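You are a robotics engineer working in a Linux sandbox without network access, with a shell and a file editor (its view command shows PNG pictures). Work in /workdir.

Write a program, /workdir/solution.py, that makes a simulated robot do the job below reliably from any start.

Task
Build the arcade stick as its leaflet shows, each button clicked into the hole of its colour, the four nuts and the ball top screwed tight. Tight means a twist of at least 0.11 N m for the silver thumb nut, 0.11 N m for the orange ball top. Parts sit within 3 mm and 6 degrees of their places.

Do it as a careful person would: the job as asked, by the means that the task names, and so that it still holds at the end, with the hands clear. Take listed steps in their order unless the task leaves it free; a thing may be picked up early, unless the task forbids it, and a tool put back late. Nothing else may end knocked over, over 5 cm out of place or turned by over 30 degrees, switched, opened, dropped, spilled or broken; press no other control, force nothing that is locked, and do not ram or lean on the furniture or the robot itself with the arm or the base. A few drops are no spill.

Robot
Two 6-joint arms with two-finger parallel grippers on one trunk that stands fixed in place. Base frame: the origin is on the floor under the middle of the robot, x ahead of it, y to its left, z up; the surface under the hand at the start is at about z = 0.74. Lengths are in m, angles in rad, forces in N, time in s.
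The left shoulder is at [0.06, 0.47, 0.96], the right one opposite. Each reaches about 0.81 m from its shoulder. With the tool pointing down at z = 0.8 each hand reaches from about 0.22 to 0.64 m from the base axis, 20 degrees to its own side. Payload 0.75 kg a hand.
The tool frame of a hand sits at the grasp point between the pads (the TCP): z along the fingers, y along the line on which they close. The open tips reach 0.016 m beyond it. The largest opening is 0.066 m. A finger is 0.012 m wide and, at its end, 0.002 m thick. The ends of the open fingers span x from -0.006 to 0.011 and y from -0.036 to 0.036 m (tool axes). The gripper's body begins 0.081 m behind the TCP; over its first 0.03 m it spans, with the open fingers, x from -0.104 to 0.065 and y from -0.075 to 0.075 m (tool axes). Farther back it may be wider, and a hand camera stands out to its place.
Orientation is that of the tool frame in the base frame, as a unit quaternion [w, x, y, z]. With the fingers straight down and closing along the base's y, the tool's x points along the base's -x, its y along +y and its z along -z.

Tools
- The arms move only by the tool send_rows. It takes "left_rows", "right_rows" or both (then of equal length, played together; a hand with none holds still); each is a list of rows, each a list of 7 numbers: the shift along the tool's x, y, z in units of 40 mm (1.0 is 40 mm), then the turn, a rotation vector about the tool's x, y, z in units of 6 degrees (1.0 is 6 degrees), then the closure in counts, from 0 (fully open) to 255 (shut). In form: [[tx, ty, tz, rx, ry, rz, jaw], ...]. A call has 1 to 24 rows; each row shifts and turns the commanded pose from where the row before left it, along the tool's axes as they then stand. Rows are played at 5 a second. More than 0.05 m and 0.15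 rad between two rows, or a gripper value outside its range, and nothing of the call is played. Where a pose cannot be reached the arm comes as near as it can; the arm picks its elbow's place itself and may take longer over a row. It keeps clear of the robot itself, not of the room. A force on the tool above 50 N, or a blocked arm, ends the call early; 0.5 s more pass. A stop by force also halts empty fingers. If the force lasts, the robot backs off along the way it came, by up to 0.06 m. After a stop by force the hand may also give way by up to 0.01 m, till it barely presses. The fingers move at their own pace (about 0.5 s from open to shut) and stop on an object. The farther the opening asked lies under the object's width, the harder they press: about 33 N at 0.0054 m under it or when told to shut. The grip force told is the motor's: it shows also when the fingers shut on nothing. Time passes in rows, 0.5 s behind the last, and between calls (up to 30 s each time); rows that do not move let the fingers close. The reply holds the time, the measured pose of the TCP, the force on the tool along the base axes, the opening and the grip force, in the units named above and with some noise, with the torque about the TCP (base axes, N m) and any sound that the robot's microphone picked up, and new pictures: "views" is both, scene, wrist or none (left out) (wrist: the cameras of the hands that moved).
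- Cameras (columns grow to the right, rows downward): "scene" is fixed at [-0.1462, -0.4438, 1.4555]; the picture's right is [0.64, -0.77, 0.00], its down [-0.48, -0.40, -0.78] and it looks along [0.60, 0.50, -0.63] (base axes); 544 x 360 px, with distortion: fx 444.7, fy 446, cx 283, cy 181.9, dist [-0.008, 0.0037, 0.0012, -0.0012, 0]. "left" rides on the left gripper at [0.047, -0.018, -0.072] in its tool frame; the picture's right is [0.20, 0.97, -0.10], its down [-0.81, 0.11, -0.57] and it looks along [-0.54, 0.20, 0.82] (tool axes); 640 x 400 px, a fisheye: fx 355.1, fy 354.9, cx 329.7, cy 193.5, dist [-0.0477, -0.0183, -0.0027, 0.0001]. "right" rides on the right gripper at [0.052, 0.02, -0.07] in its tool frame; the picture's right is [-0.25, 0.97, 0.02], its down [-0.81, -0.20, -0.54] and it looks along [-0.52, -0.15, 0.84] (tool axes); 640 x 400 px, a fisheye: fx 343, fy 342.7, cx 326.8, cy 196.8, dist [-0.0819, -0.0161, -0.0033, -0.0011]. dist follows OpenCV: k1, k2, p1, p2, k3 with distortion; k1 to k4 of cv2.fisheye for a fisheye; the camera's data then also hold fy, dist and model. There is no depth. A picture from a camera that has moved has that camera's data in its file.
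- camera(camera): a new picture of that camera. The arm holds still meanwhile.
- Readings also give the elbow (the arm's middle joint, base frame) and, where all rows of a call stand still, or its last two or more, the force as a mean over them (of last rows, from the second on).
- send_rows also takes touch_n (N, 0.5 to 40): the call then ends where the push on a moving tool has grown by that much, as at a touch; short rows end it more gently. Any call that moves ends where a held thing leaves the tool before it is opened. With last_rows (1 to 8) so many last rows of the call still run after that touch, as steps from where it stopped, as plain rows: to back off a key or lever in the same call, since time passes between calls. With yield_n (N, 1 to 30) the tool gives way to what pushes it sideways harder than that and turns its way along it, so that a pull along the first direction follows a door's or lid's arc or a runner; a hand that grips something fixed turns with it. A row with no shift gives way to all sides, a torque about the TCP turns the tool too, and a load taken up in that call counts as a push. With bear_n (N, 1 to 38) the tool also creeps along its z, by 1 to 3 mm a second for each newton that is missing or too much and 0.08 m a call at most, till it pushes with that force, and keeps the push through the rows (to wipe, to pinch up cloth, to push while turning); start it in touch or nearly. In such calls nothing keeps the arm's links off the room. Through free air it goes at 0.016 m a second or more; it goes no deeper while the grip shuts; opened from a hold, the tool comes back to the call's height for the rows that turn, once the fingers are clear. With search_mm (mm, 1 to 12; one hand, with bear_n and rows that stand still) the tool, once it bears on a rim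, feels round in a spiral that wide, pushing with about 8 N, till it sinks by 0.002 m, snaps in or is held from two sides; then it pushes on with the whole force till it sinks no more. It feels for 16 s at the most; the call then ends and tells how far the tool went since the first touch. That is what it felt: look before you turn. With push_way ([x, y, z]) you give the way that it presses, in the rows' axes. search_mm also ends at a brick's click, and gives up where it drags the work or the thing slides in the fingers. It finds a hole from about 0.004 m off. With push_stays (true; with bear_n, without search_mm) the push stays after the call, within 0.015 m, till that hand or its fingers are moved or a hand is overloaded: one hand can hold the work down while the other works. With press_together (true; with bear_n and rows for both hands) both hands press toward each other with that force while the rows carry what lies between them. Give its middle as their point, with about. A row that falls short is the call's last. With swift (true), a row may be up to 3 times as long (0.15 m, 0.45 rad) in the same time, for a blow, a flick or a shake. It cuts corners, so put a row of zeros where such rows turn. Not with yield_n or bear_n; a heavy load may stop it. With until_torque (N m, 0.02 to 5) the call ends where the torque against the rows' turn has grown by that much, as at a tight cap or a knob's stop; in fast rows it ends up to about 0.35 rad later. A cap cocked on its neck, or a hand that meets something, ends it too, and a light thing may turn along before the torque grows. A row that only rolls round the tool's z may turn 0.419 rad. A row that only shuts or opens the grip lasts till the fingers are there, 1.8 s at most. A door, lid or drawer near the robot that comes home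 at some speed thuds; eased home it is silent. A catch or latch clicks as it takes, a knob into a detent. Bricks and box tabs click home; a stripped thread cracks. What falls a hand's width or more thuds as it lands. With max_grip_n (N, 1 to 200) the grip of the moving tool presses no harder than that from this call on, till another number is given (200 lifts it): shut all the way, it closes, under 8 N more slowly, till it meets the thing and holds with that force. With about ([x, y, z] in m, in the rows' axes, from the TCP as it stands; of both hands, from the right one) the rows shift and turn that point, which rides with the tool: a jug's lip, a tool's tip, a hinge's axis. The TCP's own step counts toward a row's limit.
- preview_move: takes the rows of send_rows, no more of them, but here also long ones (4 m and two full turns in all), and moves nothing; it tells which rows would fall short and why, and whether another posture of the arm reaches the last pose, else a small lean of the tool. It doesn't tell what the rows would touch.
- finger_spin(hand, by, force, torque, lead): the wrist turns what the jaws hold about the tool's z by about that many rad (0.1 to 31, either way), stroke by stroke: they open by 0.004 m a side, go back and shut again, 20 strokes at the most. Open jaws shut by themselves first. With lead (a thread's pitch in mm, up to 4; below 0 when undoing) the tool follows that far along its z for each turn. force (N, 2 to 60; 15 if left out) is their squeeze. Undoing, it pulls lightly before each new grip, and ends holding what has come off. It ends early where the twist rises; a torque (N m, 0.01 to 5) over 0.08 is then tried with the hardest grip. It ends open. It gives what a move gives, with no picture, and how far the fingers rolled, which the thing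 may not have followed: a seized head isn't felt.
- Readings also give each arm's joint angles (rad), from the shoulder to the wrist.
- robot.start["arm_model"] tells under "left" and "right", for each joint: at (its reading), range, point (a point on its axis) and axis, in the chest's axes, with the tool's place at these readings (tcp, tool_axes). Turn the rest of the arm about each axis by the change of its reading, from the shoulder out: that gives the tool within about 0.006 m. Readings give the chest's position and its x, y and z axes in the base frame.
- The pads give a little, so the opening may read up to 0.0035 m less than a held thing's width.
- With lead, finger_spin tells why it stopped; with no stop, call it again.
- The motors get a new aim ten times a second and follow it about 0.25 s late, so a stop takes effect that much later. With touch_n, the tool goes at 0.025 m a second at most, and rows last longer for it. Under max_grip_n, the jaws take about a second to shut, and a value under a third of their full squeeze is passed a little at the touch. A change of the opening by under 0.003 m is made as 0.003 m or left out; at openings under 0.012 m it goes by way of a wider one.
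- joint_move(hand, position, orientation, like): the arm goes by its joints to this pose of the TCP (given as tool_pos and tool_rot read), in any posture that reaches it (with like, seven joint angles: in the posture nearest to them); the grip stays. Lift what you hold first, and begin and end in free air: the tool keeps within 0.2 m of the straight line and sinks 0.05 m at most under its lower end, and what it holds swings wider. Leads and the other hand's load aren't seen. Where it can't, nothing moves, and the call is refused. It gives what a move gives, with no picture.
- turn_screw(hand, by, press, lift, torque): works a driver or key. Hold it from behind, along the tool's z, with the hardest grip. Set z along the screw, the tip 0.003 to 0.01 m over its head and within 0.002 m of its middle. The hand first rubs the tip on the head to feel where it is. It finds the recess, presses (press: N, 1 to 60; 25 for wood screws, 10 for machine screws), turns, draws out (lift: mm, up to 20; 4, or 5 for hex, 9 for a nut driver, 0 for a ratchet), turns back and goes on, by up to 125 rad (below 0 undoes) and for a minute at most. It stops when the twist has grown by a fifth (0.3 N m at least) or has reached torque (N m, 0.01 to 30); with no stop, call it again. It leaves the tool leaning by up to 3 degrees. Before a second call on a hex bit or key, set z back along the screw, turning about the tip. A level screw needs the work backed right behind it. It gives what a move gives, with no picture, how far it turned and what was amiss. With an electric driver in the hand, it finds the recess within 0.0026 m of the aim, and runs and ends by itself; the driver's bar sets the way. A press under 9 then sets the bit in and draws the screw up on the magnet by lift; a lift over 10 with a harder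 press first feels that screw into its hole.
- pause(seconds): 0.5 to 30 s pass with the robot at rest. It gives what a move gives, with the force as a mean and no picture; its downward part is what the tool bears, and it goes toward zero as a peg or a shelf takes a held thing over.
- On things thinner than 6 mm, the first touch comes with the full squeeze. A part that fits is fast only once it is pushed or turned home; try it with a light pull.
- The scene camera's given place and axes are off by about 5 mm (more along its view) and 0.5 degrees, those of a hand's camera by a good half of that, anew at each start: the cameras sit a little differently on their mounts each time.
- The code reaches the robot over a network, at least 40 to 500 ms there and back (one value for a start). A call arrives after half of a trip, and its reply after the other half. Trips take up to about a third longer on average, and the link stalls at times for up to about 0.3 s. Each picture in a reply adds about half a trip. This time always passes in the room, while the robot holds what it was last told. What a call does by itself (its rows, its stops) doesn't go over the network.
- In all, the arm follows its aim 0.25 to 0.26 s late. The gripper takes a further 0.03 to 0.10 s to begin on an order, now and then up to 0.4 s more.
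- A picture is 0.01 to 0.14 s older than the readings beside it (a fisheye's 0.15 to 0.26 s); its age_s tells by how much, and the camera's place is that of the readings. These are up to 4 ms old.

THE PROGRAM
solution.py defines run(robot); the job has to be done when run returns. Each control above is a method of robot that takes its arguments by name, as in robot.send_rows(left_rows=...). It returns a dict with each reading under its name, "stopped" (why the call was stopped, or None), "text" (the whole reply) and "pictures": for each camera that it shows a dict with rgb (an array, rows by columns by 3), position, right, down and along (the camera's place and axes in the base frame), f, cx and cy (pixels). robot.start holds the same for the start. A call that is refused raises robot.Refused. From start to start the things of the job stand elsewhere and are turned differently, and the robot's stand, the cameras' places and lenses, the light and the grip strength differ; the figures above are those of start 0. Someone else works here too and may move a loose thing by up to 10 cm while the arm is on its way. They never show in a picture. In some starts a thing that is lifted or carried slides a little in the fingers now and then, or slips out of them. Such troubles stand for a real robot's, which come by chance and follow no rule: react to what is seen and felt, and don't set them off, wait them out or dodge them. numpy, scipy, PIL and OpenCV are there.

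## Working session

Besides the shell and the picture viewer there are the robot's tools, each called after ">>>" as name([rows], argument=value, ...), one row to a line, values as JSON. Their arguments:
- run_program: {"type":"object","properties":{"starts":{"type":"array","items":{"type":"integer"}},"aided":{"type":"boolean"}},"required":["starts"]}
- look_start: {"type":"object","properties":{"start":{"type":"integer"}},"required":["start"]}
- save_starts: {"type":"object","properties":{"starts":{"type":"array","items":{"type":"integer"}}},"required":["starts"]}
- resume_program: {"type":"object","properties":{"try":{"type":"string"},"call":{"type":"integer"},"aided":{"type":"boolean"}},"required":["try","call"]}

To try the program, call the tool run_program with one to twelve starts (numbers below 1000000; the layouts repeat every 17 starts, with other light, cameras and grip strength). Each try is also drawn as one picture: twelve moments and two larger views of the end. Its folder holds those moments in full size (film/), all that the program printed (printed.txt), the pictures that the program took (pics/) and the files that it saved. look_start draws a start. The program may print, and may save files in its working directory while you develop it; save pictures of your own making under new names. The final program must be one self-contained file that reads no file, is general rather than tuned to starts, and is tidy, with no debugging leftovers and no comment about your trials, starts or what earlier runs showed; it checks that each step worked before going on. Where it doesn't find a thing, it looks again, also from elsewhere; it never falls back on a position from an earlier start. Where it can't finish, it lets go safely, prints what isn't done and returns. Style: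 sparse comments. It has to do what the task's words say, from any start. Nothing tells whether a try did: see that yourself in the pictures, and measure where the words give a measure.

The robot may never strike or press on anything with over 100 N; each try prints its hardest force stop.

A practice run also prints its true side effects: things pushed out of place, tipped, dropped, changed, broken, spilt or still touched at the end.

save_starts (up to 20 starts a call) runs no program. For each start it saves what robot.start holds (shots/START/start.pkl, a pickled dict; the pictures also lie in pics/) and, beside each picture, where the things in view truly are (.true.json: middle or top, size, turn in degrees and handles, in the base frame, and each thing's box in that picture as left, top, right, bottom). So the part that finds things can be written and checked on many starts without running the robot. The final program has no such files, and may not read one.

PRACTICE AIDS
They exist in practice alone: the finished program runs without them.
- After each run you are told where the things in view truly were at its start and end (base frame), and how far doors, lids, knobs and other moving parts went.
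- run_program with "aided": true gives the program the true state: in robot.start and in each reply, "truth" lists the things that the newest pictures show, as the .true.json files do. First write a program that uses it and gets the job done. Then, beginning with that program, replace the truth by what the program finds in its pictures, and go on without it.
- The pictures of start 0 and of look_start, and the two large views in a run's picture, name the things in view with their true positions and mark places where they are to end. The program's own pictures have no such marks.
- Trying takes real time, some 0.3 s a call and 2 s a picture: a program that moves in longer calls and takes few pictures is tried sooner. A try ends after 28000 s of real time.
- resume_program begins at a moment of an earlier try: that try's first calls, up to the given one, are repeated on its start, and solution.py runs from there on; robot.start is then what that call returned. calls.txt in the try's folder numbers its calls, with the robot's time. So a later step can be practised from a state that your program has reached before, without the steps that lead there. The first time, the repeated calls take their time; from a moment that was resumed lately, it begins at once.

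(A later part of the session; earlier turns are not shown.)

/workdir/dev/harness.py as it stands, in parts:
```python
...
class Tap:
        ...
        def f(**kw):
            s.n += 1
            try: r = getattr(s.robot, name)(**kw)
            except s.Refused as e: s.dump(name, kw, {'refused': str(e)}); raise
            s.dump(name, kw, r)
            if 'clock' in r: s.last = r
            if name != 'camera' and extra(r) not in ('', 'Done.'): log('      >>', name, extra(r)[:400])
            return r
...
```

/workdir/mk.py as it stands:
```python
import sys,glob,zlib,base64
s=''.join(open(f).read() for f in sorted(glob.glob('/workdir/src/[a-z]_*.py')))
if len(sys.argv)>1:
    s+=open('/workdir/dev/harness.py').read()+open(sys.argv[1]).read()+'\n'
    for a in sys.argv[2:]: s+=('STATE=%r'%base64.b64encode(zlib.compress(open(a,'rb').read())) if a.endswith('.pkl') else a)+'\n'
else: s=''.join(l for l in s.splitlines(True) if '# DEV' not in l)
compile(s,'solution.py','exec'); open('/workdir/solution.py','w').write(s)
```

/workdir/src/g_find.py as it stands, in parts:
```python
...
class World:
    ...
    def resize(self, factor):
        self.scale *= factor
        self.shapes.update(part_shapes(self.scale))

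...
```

```bash
cd /workdir && export OMP_NUM_THREADS=1 && python3 mk.py && cp solution.py v/final_052.py && rm -rf src_052 && cp -r src src_052 && grep -n -i -E "DEV|log\(|note\(|open\(|pickle|truth" solution.py | head; head -20 solution.py; md5sum solution.py
```

```text
669:    red, green, blue = np.moveaxis(np.log(rgb + 8), -1, 0)
670:    return red - green, blue - green, np.log((rgb.max(-1) + 8) / 148)
"""Assembles the arcade stick in the order of its leaflet, guided by the two hand cameras."""
import copy
import functools
import itertools
import time

import cv2
import numpy as np
from scipy import ndimage
from scipy.spatial.transform import Rotation

MM = 1e-3
DEG = np.pi / 180
EX, EY, UP = np.eye(3)
FLAT = EX + EY


def vec(*values):
    return np.array(values, float)

43accf7082e5e81875133b7438c8ba29  solution.py
```

>>> run_program(starts=[204,206,207,208,209,210,211,214,216,218])

```text
start 204: the program ran to its end; ended at 1791 s after 889 calls; force stops 0; side effects: none; picture: runs/052_start204/film.png
truly, at the start (base frame, m): encoder board middle [0.571, -0.243, 0.762], turned 83.0 degrees; lever unit middle [0.647, -0.029, 0.789], turned -78.0 degrees; control panel middle [0.512, 0.344, 0.763], turned -5.0 degrees; shaft sleeve middle [0.394, 0.003, 0.764], turned 1.0 degrees; dust washer middle [0.368, 0.063, 0.757], turned -110.0 degrees; silver thumb nut middle [0.356, 0.27, 0.755], turned 30.0 degrees; silver thumb nut middle [0.312, -0.096, 0.755], turned -94.0 degrees; silver thumb nut middle [0.414, 0.096, 0.755], turned 57.0 degrees; silver thumb nut middle [0.396, 0.18, 0.755], turned -134.0 degrees; red arcade button middle [0.509, -0.362, 0.754], turned -25.0 degrees; red arcade button middle [0.43, -0.105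, 0.762], turned -9.0 degrees; yellow arcade button middle [0.338, 0.166, 0.762], turned 128.0 degrees; yellow arcade button middle [0.41, -0.347, 0.754], turned 73.0 degrees; green arcade button middle [0.404, -0.063, 0.762], turned 76.0 degrees; green arcade button middle [0.307, -0.198, 0.762], turned -104.0 degrees; blue arcade button middle [0.45, -0.168, 0.762], turned 100.0 degrees
truly, at the end (base frame, m): control panel middle [0.52, 0.078, 0.794], turned -95.0 degrees; shaft sleeve middle [0.527, 0.15, 0.807], turned -7.0 degrees; dust washer middle [0.527, 0.151, 0.796], turned -58.0 degrees; silver thumb nut middle [0.466, 0.194, 0.802], turned 36.0 degrees; silver thumb nut middle [0.575, -0.035, 0.802], turned 149.0 degrees; silver thumb nut middle [0.447, -0.024, 0.802], turned 11.0 degrees; silver thumb nut middle [0.595, 0.182, 0.802], turned -154.0 degrees; red arcade button middle [0.494, 0.101, 0.79], turned 62.0 degrees; red arcade button middle [0.532, 0.097, 0.79], turned -35.0 degrees; yellow arcade button middle [0.54, 0.061, 0.79], turned -137.0 degrees; yellow arcade button middle [0.503, 0.064, 0.79], turned 16.0 degrees; green arcade button middle [0.537, 0.025, 0.79], turned 29.0 degrees; green arcade button middle [0.499, 0.029, 0.79], turned 179.0 degrees; blue arcade button middle [0.492, -0.007, 0.79], turned 28.0 degrees; blue arcade button middle [0.53, -0.01, 0.79], turned 114.0 degrees; small start button middle [0.576, 0.04, 0.79], turned -83.0 degrees
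Setback: the lever is not where it was
The nut is tight at 0.25 N m.
The nut is tight at 0.26 N m.
The nut is tight at 0.27 N m.
The nut is tight at 0.24 N m.
The ball is tight at 0.36 N m.
The arcade stick is assembled.

start 206: the program ran to its end; ended at 1756 s after 999 calls; force stops 0; side effects: none; picture: runs/052_start206/film.png
truly, at the start (base frame, m): encoder board middle [0.546, -0.125, 0.752], turned -89.0 degrees; lever unit middle [0.617, -0.15, 0.779], turned -62.0 degrees; control panel middle [0.429, 0.424, 0.754], turned 2.0 degrees; shaft sleeve middle [0.469, 0.032, 0.754], turned -132.0 degrees; dust washer middle [0.316, 0.148, 0.748], turned -118.0 degrees; silver thumb nut middle [0.268, 0.354, 0.746], turned 44.0 degrees; silver thumb nut middle [0.323, 0.197, 0.746], turned -133.0 degrees; silver thumb nut middle [0.358, 0.236, 0.746], turned -114.0 degrees; silver thumb nut middle [0.35, 0.178, 0.746], turned 84.0 degrees; red arcade button middle [0.52, -0.204, 0.745], turned -169.0 degrees; red arcade button middle [0.4, 0.009, 0.753], turned -163.0 degrees; yellow arcade button middle [0.339, 0.068, 0.753], turned -70.0 degrees; yellow arcade button middle [0.368, -0.055, 0.753], turned -29.0 degrees; green arcade button middle [0.312, 0.022, 0.753], turned -5.0 degrees; green arcade button middle [0.456, -0.144, 0.753], turned 80.0 degrees; blue arcade button middle [0.41, -0.276, 0.745], turned 142.0 degrees
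truly, at the end (base frame, m): control panel middle [0.46, 0.174, 0.784], turned -89.0 degrees; shaft sleeve middle [0.458, 0.243, 0.796], turned -91.0 degrees; dust washer middle [0.459, 0.243, 0.786], turned -55.0 degrees; silver thumb nut middle [0.396, 0.279, 0.792], turned -64.0 degrees; silver thumb nut middle [0.521, 0.28, 0.792], turned 145.0 degrees; silver thumb nut middle [0.523, 0.07, 0.792], turned 89.0 degrees; red arcade button middle [0.433, 0.193, 0.78], turned -85.0 degrees; red arcade button middle [0.469, 0.194, 0.78], turned -144.0 degrees; yellow arcade button middle [0.481, 0.159, 0.78], turned -124.0 degrees; yellow arcade button middle [0.445, 0.159, 0.78], turned 3.0 degrees; green arcade button middle [0.481, 0.125, 0.78], turned 2.0 degrees; green arcade button middle [0.445, 0.124, 0.78], turned 133.0 degrees; blue arcade button middle [0.442, 0.09, 0.78], turned -122.0 degrees; blue arcade button middle [0.478, 0.09, 0.78], turned -98.0 degrees; small start button middle [0.518, 0.142, 0.78], turned 134.0 degrees; orange ball top middle [0.459, 0.243, 0.829], turned -161.0 degrees
The nut is tight at 0.32 N m.
The nut is tight at 0.21 N m.
The nut is tight at 0.28 N m.
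The nut is tight at 0.22 N m.
The ball is tight at 0.38 N m.
The arcade stick is assembled.

start 207: the program ran to its end; ended at 1725 s after 924 calls; force stops 0; side effects: none; picture: runs/052_start207/film.png
truly, at the start (base frame, m): encoder board middle [0.552, -0.181, 0.75], turned -135.0 degrees; lever unit middle [0.642, 0.069, 0.776], turned 112.0 degrees; control panel middle [0.521, 0.374, 0.752], turned 173.0 degrees; shaft sleeve middle [0.293, -0.042, 0.745], turned -6.0 degrees; dust washer middle [0.379, 0.121, 0.746], turned -109.0 degrees; silver thumb nut middle [0.316, 0.142, 0.738], turned -96.0 degrees; silver thumb nut middle [0.332, 0.306, 0.737], turned -150.0 degrees; silver thumb nut middle [0.462, 0.282, 0.744], turned -35.0 degrees; silver thumb nut middle [0.413, 0.142, 0.744], turned 166.0 degrees; red arcade button middle [0.5, -0.297, 0.743], turned 167.0 degrees; red arcade button middle [0.332, -0.032, 0.751], turned -50.0 degrees; yellow arcade button middle [0.396, -0.034, 0.751], turned 180.0 degrees; yellow arcade button middle [0.469, -0.142, 0.751], turned -156.0 degrees; green arcade button middle [0.301, -0.151, 0.751], turned 11.0 degrees; green arcade button middle [0.325, -0.262, 0.743], turned 74.0 degrees; blue arcade button middle [0.356, -0.236, 0.744], turned 176.0 degrees
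truly, at the end (base frame, m): control panel middle [0.52, 0.129, 0.781], turned -96.0 degrees; shaft sleeve middle [0.528, 0.196, 0.793], turned -8.0 degrees; dust washer middle [0.527, 0.196, 0.783], turned -45.0 degrees; silver thumb nut middle [0.472, 0.238, 0.789], turned -158.0 degrees; silver thumb nut middle [0.448, 0.034, 0.789], turned 174.0 degrees; silver thumb nut middle [0.568, 0.02, 0.789], turned -86.0 degrees; silver thumb nut middle [0.592, 0.224, 0.789], turned 18.0 degrees; red arcade button middle [0.496, 0.15, 0.777], turned -130.0 degrees; red arcade button middle [0.532, 0.146, 0.777], turned -54.0 degrees; yellow arcade button middle [0.539, 0.112, 0.777], turned -154.0 degrees; yellow arcade button middle [0.504, 0.116, 0.777], turned -108.0 degrees; green arcade button middle [0.535, 0.078, 0.777], turned 31.0 degrees; green arcade button middle [0.5, 0.082, 0.777], turned 94.0 degrees; blue arcade button middle [0.493, 0.049, 0.777], turned -54.0 degrees; blue arcade button middle [0.528, 0.045, 0.777], turned 96.0 degrees; small start button middle [0.572, 0.091, 0.777], turned -151.0 degrees
The nut is tight at 0.26 N m.
The nut is tight at 0.21 N m.
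The nut is tight at 0.23 N m.
The nut is tight at 0.25 N m.
The ball is tight at 0.47 N m.
The arcade stick is assembled.

start 208: the program ran to its end; ended at 1469 s after 736 calls; force stops 0; side effects: none; picture: runs/052_start208/film.png
truly, at the start (base frame, m): encoder board middle [0.483, -0.201, 0.755], turned 104.0 degrees; lever unit middle [0.536, -0.105, 0.781], turned 92.0 degrees; control panel middle [0.521, 0.336, 0.757], turned 176.0 degrees; shaft sleeve middle [0.322, -0.048, 0.757], turned 112.0 degrees; dust washer middle [0.35, 0.106, 0.751], turned -101.0 degrees; silver thumb nut middle [0.338, 0.215, 0.749], turned -63.0 degrees; silver thumb nut middle [0.293, 0.034, 0.749], turned -14.0 degrees; silver thumb nut middle [0.409, 0.221, 0.749], turned 106.0 degrees; silver thumb nut middle [0.38, 0.158, 0.749], turned -107.0 degrees; red arcade button middle [0.361, -0.054, 0.756], turned -108.0 degrees; red arcade button middle [0.387, -0.118, 0.756], turned 23.0 degrees; yellow arcade button middle [0.353, -0.172, 0.756], turned 44.0 degrees; yellow arcade button middle [0.482, -0.298, 0.748], turned 114.0 degrees; green arcade button middle [0.304, -0.26, 0.748], turned -9.0 degrees; green arcade button middle [0.365, -0.316, 0.748], turned 138.0 degrees; blue arcade button middle [0.361, 0.045, 0.756], turned 146.0 degrees
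truly, at the end (base frame, m): control panel middle [0.485, 0.098, 0.786], turned -105.0 degrees; dust washer middle [0.501, 0.162, 0.788], turned -22.0 degrees; silver thumb nut middle [0.401, 0.013, 0.794], turned 180.0 degrees; silver thumb nut middle [0.518, -0.017, 0.794], turned -170.0 degrees; silver thumb nut middle [0.452, 0.212, 0.794], turned 35.0 degrees; silver thumb nut middle [0.569, 0.181, 0.794], turned -144.0 degrees; red arcade button middle [0.498, 0.114, 0.782], turned -106.0 degrees; red arcade button middle [0.464, 0.123, 0.782], turned 125.0 degrees; yellow arcade button middle [0.466, 0.087, 0.782], turned -40.0 degrees; yellow arcade button middle [0.501, 0.078, 0.782], turned -151.0 degrees; green arcade button middle [0.458, 0.055, 0.782], turned 164.0 degrees; green arcade button middle [0.492, 0.046, 0.782], turned 63.0 degrees; blue arcade button middle [0.48, 0.014, 0.782], turned 70.0 degrees; blue arcade button middle [0.446, 0.023, 0.782], turned -54.0 degrees; small start button middle [0.531, 0.053, 0.782], turned -104.0 degrees; orange ball top middle [0.502, 0.162, 0.83], turned 22.0 degrees
The nut is tight at 0.36 N m.
The nut is tight at 0.19 N m.
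The nut is tight at 0.27 N m.
The nut is tight at 0.35 N m.
The ball is tight at 0.43 N m.
The arcade stick is assembled.

start 209: the program ran to its end; ended at 1719 s after 914 calls; force stops 0; side effects: none; picture: runs/052_start209/film.png
truly, at the start (base frame, m): encoder board middle [0.519, -0.206, 0.761], turned -101.0 degrees; lever unit middle [0.624, 0.03, 0.789], turned -129.0 degrees; control panel middle [0.525, 0.379, 0.763], turned 149.0 degrees; shaft sleeve middle [0.36, -0.006, 0.763], turned -3.0 degrees; dust washer middle [0.351, 0.122, 0.756], turned 86.0 degrees; silver thumb nut middle [0.374, 0.17, 0.754], turned 138.0 degrees; silver thumb nut middle [0.334, 0.285, 0.754], turned 28.0 degrees; silver thumb nut middle [0.413, 0.282, 0.754], turned -178.0 degrees; silver thumb nut middle [0.381, 0.254, 0.754], turned 81.0 degrees; red arcade button middle [0.466, -0.194, 0.762], turned 97.0 degrees; red arcade button middle [0.324, 0.215, 0.762], turned 141.0 degrees; yellow arcade button middle [0.305, 0.071, 0.762], turned -134.0 degrees; yellow arcade button middle [0.298, -0.194, 0.762], turned -85.0 degrees; green arcade button middle [0.47, -0.262, 0.762], turned 150.0 degrees; green arcade button middle [0.404, -0.243, 0.762], turned 147.0 degrees; blue arcade button middle [0.238, -0.201, 0.762], turned 115.0 degrees
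truly, at the end (base frame, m): control panel middle [0.499, 0.119, 0.794], turned -101.0 degrees; shaft sleeve middle [0.513, 0.189, 0.807], turned 18.0 degrees; dust washer middle [0.513, 0.19, 0.796], turned 166.0 degrees; silver thumb nut middle [0.541, -0.002, 0.802], turned -145.0 degrees; silver thumb nut middle [0.457, 0.239, 0.802], turned -155.0 degrees; silver thumb nut middle [0.413, 0.024, 0.802], turned -34.0 degrees; silver thumb nut middle [0.584, 0.213, 0.802], turned -173.0 degrees; red arcade button middle [0.475, 0.144, 0.79], turned 155.0 degrees; red arcade button middle [0.512, 0.137, 0.79], turned 141.0 degrees; yellow arcade button middle [0.517, 0.099, 0.79], turned -126.0 degrees; yellow arcade button middle [0.48, 0.106, 0.79], turned -39.0 degrees; green arcade button middle [0.51, 0.064, 0.79], turned 82.0 degrees; green arcade button middle [0.473, 0.071, 0.79], turned -129.0 degrees; blue arcade button middle [0.462, 0.036, 0.79], turned -13.0 degrees; blue arcade button middle [0.499, 0.029, 0.79], turned 1.0 degrees; small start button middle [0.551, 0.074, 0.79], turned 156.0 degrees
The nut is tight at 0.36 N m.
The nut is tight at 0.27 N m.
The nut is tight at 0.23 N m.
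The nut is tight at 0.28 N m.
The ball is tight at 0.45 N m.
The arcade stick is assembled.

start 210: the program ran to its end; ended at 1587 s after 752 calls; force stops 0; side effects: none; picture: runs/052_start210/film.png
truly, at the start (base frame, m): encoder board middle [0.568, -0.278, 0.765], turned 70.0 degrees; lever unit middle [0.626, -0.151, 0.792], turned 128.0 degrees; control panel middle [0.52, 0.302, 0.767], turned 5.0 degrees; shaft sleeve middle [0.352, 0.267, 0.768], turned -55.0 degrees; dust washer middle [0.372, 0.038, 0.761], turned 75.0 degrees; silver thumb nut middle [0.342, 0.064, 0.759], turned -5.0 degrees; silver thumb nut middle [0.338, 0.181, 0.759], turned 134.0 degrees; silver thumb nut middle [0.499, 0.199, 0.759], turned -34.0 degrees; silver thumb nut middle [0.426, 0.112, 0.759], turned 142.0 degrees; red arcade button middle [0.488, -0.105, 0.766], turned 152.0 degrees; red arcade button middle [0.404, -0.14, 0.766], turned -69.0 degrees; yellow arcade button middle [0.303, -0.245, 0.766], turned -19.0 degrees; yellow arcade button middle [0.456, -0.365, 0.758], turned 31.0 degrees; green arcade button middle [0.286, -0.32, 0.758], turned 92.0 degrees; green arcade button middle [0.595, -0.371, 0.759], turned -13.0 degrees; blue arcade button middle [0.63, -0.236, 0.766], turned -137.0 degrees
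truly, at the end (base frame, m): control panel middle [0.518, 0.045, 0.797], turned -97.0 degrees; shaft sleeve middle [0.528, 0.114, 0.81], turned -129.0 degrees; dust washer middle [0.527, 0.113, 0.8], turned 130.0 degrees; silver thumb nut middle [0.568, -0.07, 0.806], turned -126.0 degrees; silver thumb nut middle [0.442, -0.055, 0.806], turned 32.0 degrees; silver thumb nut middle [0.595, 0.142, 0.806], turned 19.0 degrees; silver thumb nut middle [0.469, 0.158, 0.806], turned -30.0 degrees; red arcade button middle [0.493, 0.067, 0.793], turned 78.0 degrees; red arcade button middle [0.53, 0.063, 0.793], turned -93.0 degrees; yellow arcade button middle [0.5, 0.031, 0.793], turned -97.0 degrees; yellow arcade button middle [0.537, 0.026, 0.793], turned -18.0 degrees; green arcade button middle [0.533, -0.008, 0.793], turned 1.0 degrees; green arcade button middle [0.496, -0.004, 0.793], turned 94.0 degrees; blue arcade button middle [0.525, -0.043, 0.793], turned -126.0 degrees; blue arcade button middle [0.488, -0.038, 0.793], turned 13.0 degrees; small start button middle [0.572, 0.004, 0.793], turned 168.0 degrees
The nut is tight at 0.25 N m.
The nut is tight at 0.21 N m.
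The nut is tight at 0.29 N m.
The nut is tight at 0.27 N m.
The ball is tight at 0.39 N m.
The arcade stick is assembled.

start 211: the program ran to its end; ended at 1878 s after 1005 calls; force stops 0; side effects: none; picture: runs/052_start211/film.png
truly, at the start (base frame, m): encoder board middle [0.542, -0.242, 0.771], turned -88.0 degrees; lever unit middle [0.585, -0.124, 0.798], turned -168.0 degrees; control panel middle [0.417, 0.321, 0.772], turned 180.0 degrees; shaft sleeve middle [0.317, -0.018, 0.773], turned 0.0 degrees; dust washer middle [0.308, 0.037, 0.766], turned -94.0 degrees; silver thumb nut middle [0.265, 0.131, 0.764], turned 76.0 degrees; silver thumb nut middle [0.266, 0.284, 0.764], turned 55.0 degrees; silver thumb nut middle [0.356, 0.077, 0.764], turned 20.0 degrees; silver thumb nut middle [0.353, 0.199, 0.764], turned 9.0 degrees; red arcade button middle [0.419, -0.292, 0.771], turned -2.0 degrees; red arcade button middle [0.271, 0.176, 0.771], turned -37.0 degrees; yellow arcade button middle [0.313, -0.142, 0.771], turned -132.0 degrees; yellow arcade button middle [0.445, -0.232, 0.771], turned -125.0 degrees; green arcade button middle [0.337, -0.262, 0.771], turned -109.0 degrees; green arcade button middle [0.34, -0.071, 0.771], turned -113.0 degrees; blue arcade button middle [0.279, -0.194, 0.771], turned 92.0 degrees
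truly, at the end (base frame, m): control panel middle [0.45, 0.065, 0.803], turned -89.0 degrees; shaft sleeve middle [0.449, 0.136, 0.816], turned 33.0 degrees; dust washer middle [0.449, 0.136, 0.805], turned -53.0 degrees; silver thumb nut middle [0.384, 0.172, 0.811], turned 45.0 degrees; silver thumb nut middle [0.388, -0.045, 0.811], turned 91.0 degrees; silver thumb nut middle [0.517, -0.043, 0.811], turned -4.0 degrees; silver thumb nut middle [0.512, 0.174, 0.811], turned -54.0 degrees; red arcade button middle [0.422, 0.085, 0.799], turned 100.0 degrees; red arcade button middle [0.459, 0.085, 0.799], turned -45.0 degrees; yellow arcade button middle [0.472, 0.05, 0.799], turned -100.0 degrees; yellow arcade button middle [0.434, 0.049, 0.799], turned -25.0 degrees; green arcade button middle [0.435, 0.014, 0.799], turned -10.0 degrees; green arcade button middle [0.472, 0.014, 0.799], turned -149.0 degrees; blue arcade button middle [0.432, -0.022, 0.799], turned 19.0 degrees; blue arcade button middle [0.469, -0.021, 0.799], turned -145.0 degrees; small start button middle [0.509, 0.033, 0.799], turned 49.0 degrees
Setback: the left arm: stopped in row 20 (left hand): the held thing left the tool; the commanded pose is now the measured one
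The nut is tight at 0.25 N m.
The nut is tight at 0.30 N m.
The nut is tight at 0.26 N m.
The nut is tight at 0.24 N m.
The ball is tight at 0.36 N m.
The arcade stick is assembled.

start 214: the program ran to its end; ended at 1709 s after 921 calls; force stops 0; side effects: none; picture: runs/052_start214/film.png
truly, at the start (base frame, m): encoder board middle [0.569, -0.179, 0.758], turned -83.0 degrees; lever unit middle [0.578, 0.112, 0.784], turned 102.0 degrees; control panel middle [0.399, 0.355, 0.759], turned -162.0 degrees; shaft sleeve middle [0.275, 0.191, 0.76], turned -44.0 degrees; dust washer middle [0.315, 0.072, 0.753], turned 103.0 degrees; silver thumb nut middle [0.264, 0.217, 0.751], turned 49.0 degrees; silver thumb nut middle [0.27, 0.094, 0.751], turned 57.0 degrees; silver thumb nut middle [0.295, 0.239, 0.751], turned 56.0 degrees; silver thumb nut middle [0.325, 0.173, 0.751], turned 131.0 degrees; red arcade button middle [0.345, -0.222, 0.758], turned -81.0 degrees; red arcade button middle [0.293, 0.148, 0.758], turned -65.0 degrees; yellow arcade button middle [0.598, -0.079, 0.758], turned -88.0 degrees; yellow arcade button middle [0.412, -0.219, 0.758], turned -146.0 degrees; green arcade button middle [0.532, -0.228, 0.758], turned 147.0 degrees; green arcade button middle [0.445, -0.045, 0.758], turned -167.0 degrees; blue arcade button middle [0.333, -0.054, 0.758], turned 112.0 degrees
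truly, at the end (base frame, m): control panel middle [0.454, 0.114, 0.789], turned -84.0 degrees; shaft sleeve middle [0.445, 0.183, 0.802], turned 4.0 degrees; dust washer middle [0.445, 0.183, 0.792], turned 142.0 degrees; silver thumb nut middle [0.379, 0.213, 0.797], turned 12.0 degrees; silver thumb nut middle [0.402, 0.002, 0.797], turned 131.0 degrees; silver thumb nut middle [0.527, 0.016, 0.797], turned 111.0 degrees; silver thumb nut middle [0.504, 0.227, 0.797], turned -78.0 degrees; red arcade button middle [0.425, 0.131, 0.785], turned -44.0 degrees; red arcade button middle [0.461, 0.135, 0.785], turned -58.0 degrees; yellow arcade button middle [0.44, 0.097, 0.785], turned -75.0 degrees; yellow arcade button middle [0.476, 0.101, 0.785], turned -121.0 degrees; green arcade button middle [0.444, 0.063, 0.785], turned -119.0 degrees; green arcade button middle [0.48, 0.067, 0.785], turned -140.0 degrees; blue arcade button middle [0.48, 0.032, 0.785], turned 123.0 degrees; blue arcade button middle [0.444, 0.028, 0.785], turned -76.0 degrees; small start button middle [0.515, 0.088, 0.785], turned 92.0 degrees
The nut is tight at 0.28 N m.
The nut is tight at 0.31 N m.
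The nut is tight at 0.31 N m.
The nut is tight at 0.30 N m.
Setback: the sleeve is not where it was
The ball is tight at 0.25 N m.
The arcade stick is assembled.

start 216: the program ran to its end; ended at 1566 s after 858 calls; force stops 0; side effects: none; picture: runs/052_start216/film.png
truly, at the start (base frame, m): encoder board middle [0.546, -0.156, 0.751], turned 141.0 degrees; lever unit middle [0.618, 0.128, 0.778], turned 22.0 degrees; control panel middle [0.475, 0.399, 0.753], turned -1.0 degrees; shaft sleeve middle [0.326, 0.293, 0.753], turned -112.0 degrees; dust washer middle [0.342, 0.127, 0.747], turned 68.0 degrees; silver thumb nut middle [0.305, 0.205, 0.745], turned 75.0 degrees; silver thumb nut middle [0.306, 0.287, 0.745], turned 176.0 degrees; silver thumb nut middle [0.389, 0.292, 0.745], turned 10.0 degrees; silver thumb nut middle [0.372, 0.191, 0.745], turned 100.0 degrees; red arcade button middle [0.35, 0.018, 0.752], turned 96.0 degrees; red arcade button middle [0.287, -0.045, 0.752], turned -160.0 degrees; yellow arcade button middle [0.381, -0.058, 0.752], turned -25.0 degrees; yellow arcade button middle [0.409, -0.007, 0.752], turned 107.0 degrees; green arcade button middle [0.454, -0.084, 0.752], turned -5.0 degrees; green arcade button middle [0.296, 0.043, 0.752], turned 129.0 degrees; blue arcade button middle [0.364, -0.194, 0.752], turned -173.0 degrees
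truly, at the end (base frame, m): control panel middle [0.481, 0.143, 0.783], turned -95.0 degrees; shaft sleeve middle [0.487, 0.212, 0.796], turned -101.0 degrees; dust washer middle [0.487, 0.212, 0.785], turned 132.0 degrees; silver thumb nut middle [0.409, 0.043, 0.791], turned 94.0 degrees; silver thumb nut middle [0.428, 0.254, 0.791], turned 157.0 degrees; silver thumb nut middle [0.553, 0.243, 0.791], turned 37.0 degrees; silver thumb nut middle [0.534, 0.032, 0.791], turned 36.0 degrees; red arcade button middle [0.493, 0.161, 0.779], turned 127.0 degrees; red arcade button middle [0.456, 0.164, 0.779], turned -37.0 degrees; yellow arcade button middle [0.465, 0.128, 0.779], turned 4.0 degrees; yellow arcade button middle [0.501, 0.125, 0.779], turned 159.0 degrees; green arcade button middle [0.462, 0.094, 0.779], turned 89.0 degrees; green arcade button middle [0.498, 0.091, 0.779], turned -168.0 degrees; blue arcade button middle [0.491, 0.057, 0.779], turned -67.0 degrees; blue arcade button middle [0.455, 0.06, 0.779], turned -147.0 degrees; small start button middle [0.536, 0.105, 0.779], turned 45.0 degrees
The nut is tight at 0.29 N m.
The nut is tight at 0.20 N m.
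The nut is tight at 0.33 N m.
The nut is tight at 0.28 N m.
The ball is tight at 0.51 N m.
The arcade stick is assembled.

start 218: the program ran to its end; ended at 1889 s after 1033 calls; force stops 0; side effects: none; picture: runs/052_start218/film.png
truly, at the start (base frame, m): encoder board middle [0.481, -0.222, 0.751], turned -139.0 degrees; lever unit middle [0.569, -0.135, 0.777], turned -72.0 degrees; control panel middle [0.523, 0.347, 0.753], turned 178.0 degrees; shaft sleeve middle [0.3, 0.107, 0.753], turned 156.0 degrees; dust washer middle [0.346, 0.11, 0.746], turned 91.0 degrees; silver thumb nut middle [0.349, 0.354, 0.738], turned -60.0 degrees; silver thumb nut middle [0.371, 0.237, 0.744], turned 58.0 degrees; silver thumb nut middle [0.395, 0.259, 0.744], turned -140.0 degrees; silver thumb nut middle [0.417, 0.214, 0.744], turned 97.0 degrees; red arcade button middle [0.211, -0.249, 0.744], turned 16.0 degrees; red arcade button middle [0.541, -0.23, 0.751], turned -140.0 degrees; yellow arcade button middle [0.262, -0.182, 0.751], turned 40.0 degrees; yellow arcade button middle [0.375, -0.163, 0.751], turned 169.0 degrees; green arcade button middle [0.373, -0.272, 0.744], turned 120.0 degrees; green arcade button middle [0.274, -0.02, 0.751], turned 129.0 degrees; blue arcade button middle [0.353, -0.073, 0.751], turned -125.0 degrees
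truly, at the end (base frame, m): control panel middle [0.488, 0.099, 0.782], turned -106.0 degrees; shaft sleeve middle [0.507, 0.165, 0.795], turned -180.0 degrees; dust washer middle [0.507, 0.165, 0.785], turned 162.0 degrees; silver thumb nut middle [0.457, 0.216, 0.79], turned -160.0 degrees; silver thumb nut middle [0.52, -0.019, 0.79], turned -124.0 degrees; silver thumb nut middle [0.577, 0.183, 0.79], turned 126.0 degrees; silver thumb nut middle [0.401, 0.014, 0.79], turned -34.0 degrees; red arcade button middle [0.468, 0.125, 0.778], turned -114.0 degrees; red arcade button middle [0.502, 0.115, 0.778], turned -86.0 degrees; yellow arcade button middle [0.469, 0.088, 0.778], turned -56.0 degrees; yellow arcade button middle [0.504, 0.079, 0.778], turned -141.0 degrees; green arcade button middle [0.46, 0.055, 0.778], turned -62.0 degrees; green arcade button middle [0.495, 0.046, 0.778], turned -150.0 degrees; blue arcade button middle [0.482, 0.014, 0.778], turned -139.0 degrees; blue arcade button middle [0.447, 0.023, 0.778], turned -72.0 degrees; small start button middle [0.534, 0.052, 0.778], turned -41.0 degrees
The nut is tight at 0.20 N m.
The nut is tight at 0.31 N m.
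The nut is tight at 0.25 N m.
The nut is tight at 0.22 N m.
Setback: the fingers missed the white button
The ball is tight at 0.53 N m.
The arcade stick is assembled.
```

```bash
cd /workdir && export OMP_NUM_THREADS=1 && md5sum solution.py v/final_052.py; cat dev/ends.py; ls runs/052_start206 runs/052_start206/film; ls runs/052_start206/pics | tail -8
```

```text
43accf7082e5e81875133b7438c8ba29  solution.py
43accf7082e5e81875133b7438c8ba29  v/final_052.py
import sys,glob,cv2,numpy as np
# the two large end views of each run
ims=[]
for a in sys.argv[1:]:
    for d in sorted(glob.glob('/workdir/runs/'+a.replace('_','_start')+'*')):
        im=cv2.imread(d+'/film.png')[-400:].copy(); cv2.putText(im,d[-12:],(5,390),0,.7,(0,255,255),2); ims.append(im)
cv2.imwrite('/workdir/v/a.png',np.vstack(ims))
runs/052_start206:
calls.txt
film
film.png
pics
printed.txt
solution.py

runs/052_start206/film:
00_0s.png
01_52s.png
02_124s.png
03_198s.png
04_281s.png
05_439s.png
06_606s.png
07_879s.png
08_1027s.png
09_1263s.png
10_1477s.png
11_1756s.png
977_left.json
977_left.png
979_left.json
979_left.png
988_left.json
988_left.png
990_left.json
990_left.png
```

```bash
cd /workdir && cat > dev/last.py <<'E'
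import sys,glob,cv2,numpy as np
# the program's last picture and the last film frame of each run
rows=[]
for d in sorted(glob.glob('/workdir/runs/%s_start*'%sys.argv[1])):
    p=sorted(glob.glob(d+'/pics/*.png'),key=lambda f:int(f.split('/')[-1].split('_')[0]))[-1]
    a=cv2.imread(p); cv2.putText(a,d[-3:],(5,390),0,.9,(0,255,255),2)
    rows.append(a)
while len(rows)%2: rows.append(np.zeros_like(rows[0]))
cv2.imwrite('/workdir/v/a.png',np.vstack([np.hstack(rows[i:i+2]) for i in range(0,len(rows),2)]))
rows=[]
for d in sorted(glob.glob('/workdir/runs/%s_start*'%sys.argv[1])):
    a=cv2.resize(cv2.imread(sorted(glob.glob(d+'/film/*.png'))[-1]),(680,450),interpolation=cv2.INTER_CUBIC); cv2.putText(a,d[-3:],(5,440),0,.9,(0,255,255),2); rows.append(a)
while len(rows)%2: rows.append(np.zeros_like(rows[0]))
cv2.imwrite('/workdir/v/b.png',np.vstack([np.hstack(rows[i:i+2]) for i in range(0,len(rows),2)]))
E
python3 dev/last.py 052
```

```text
(no output)
```

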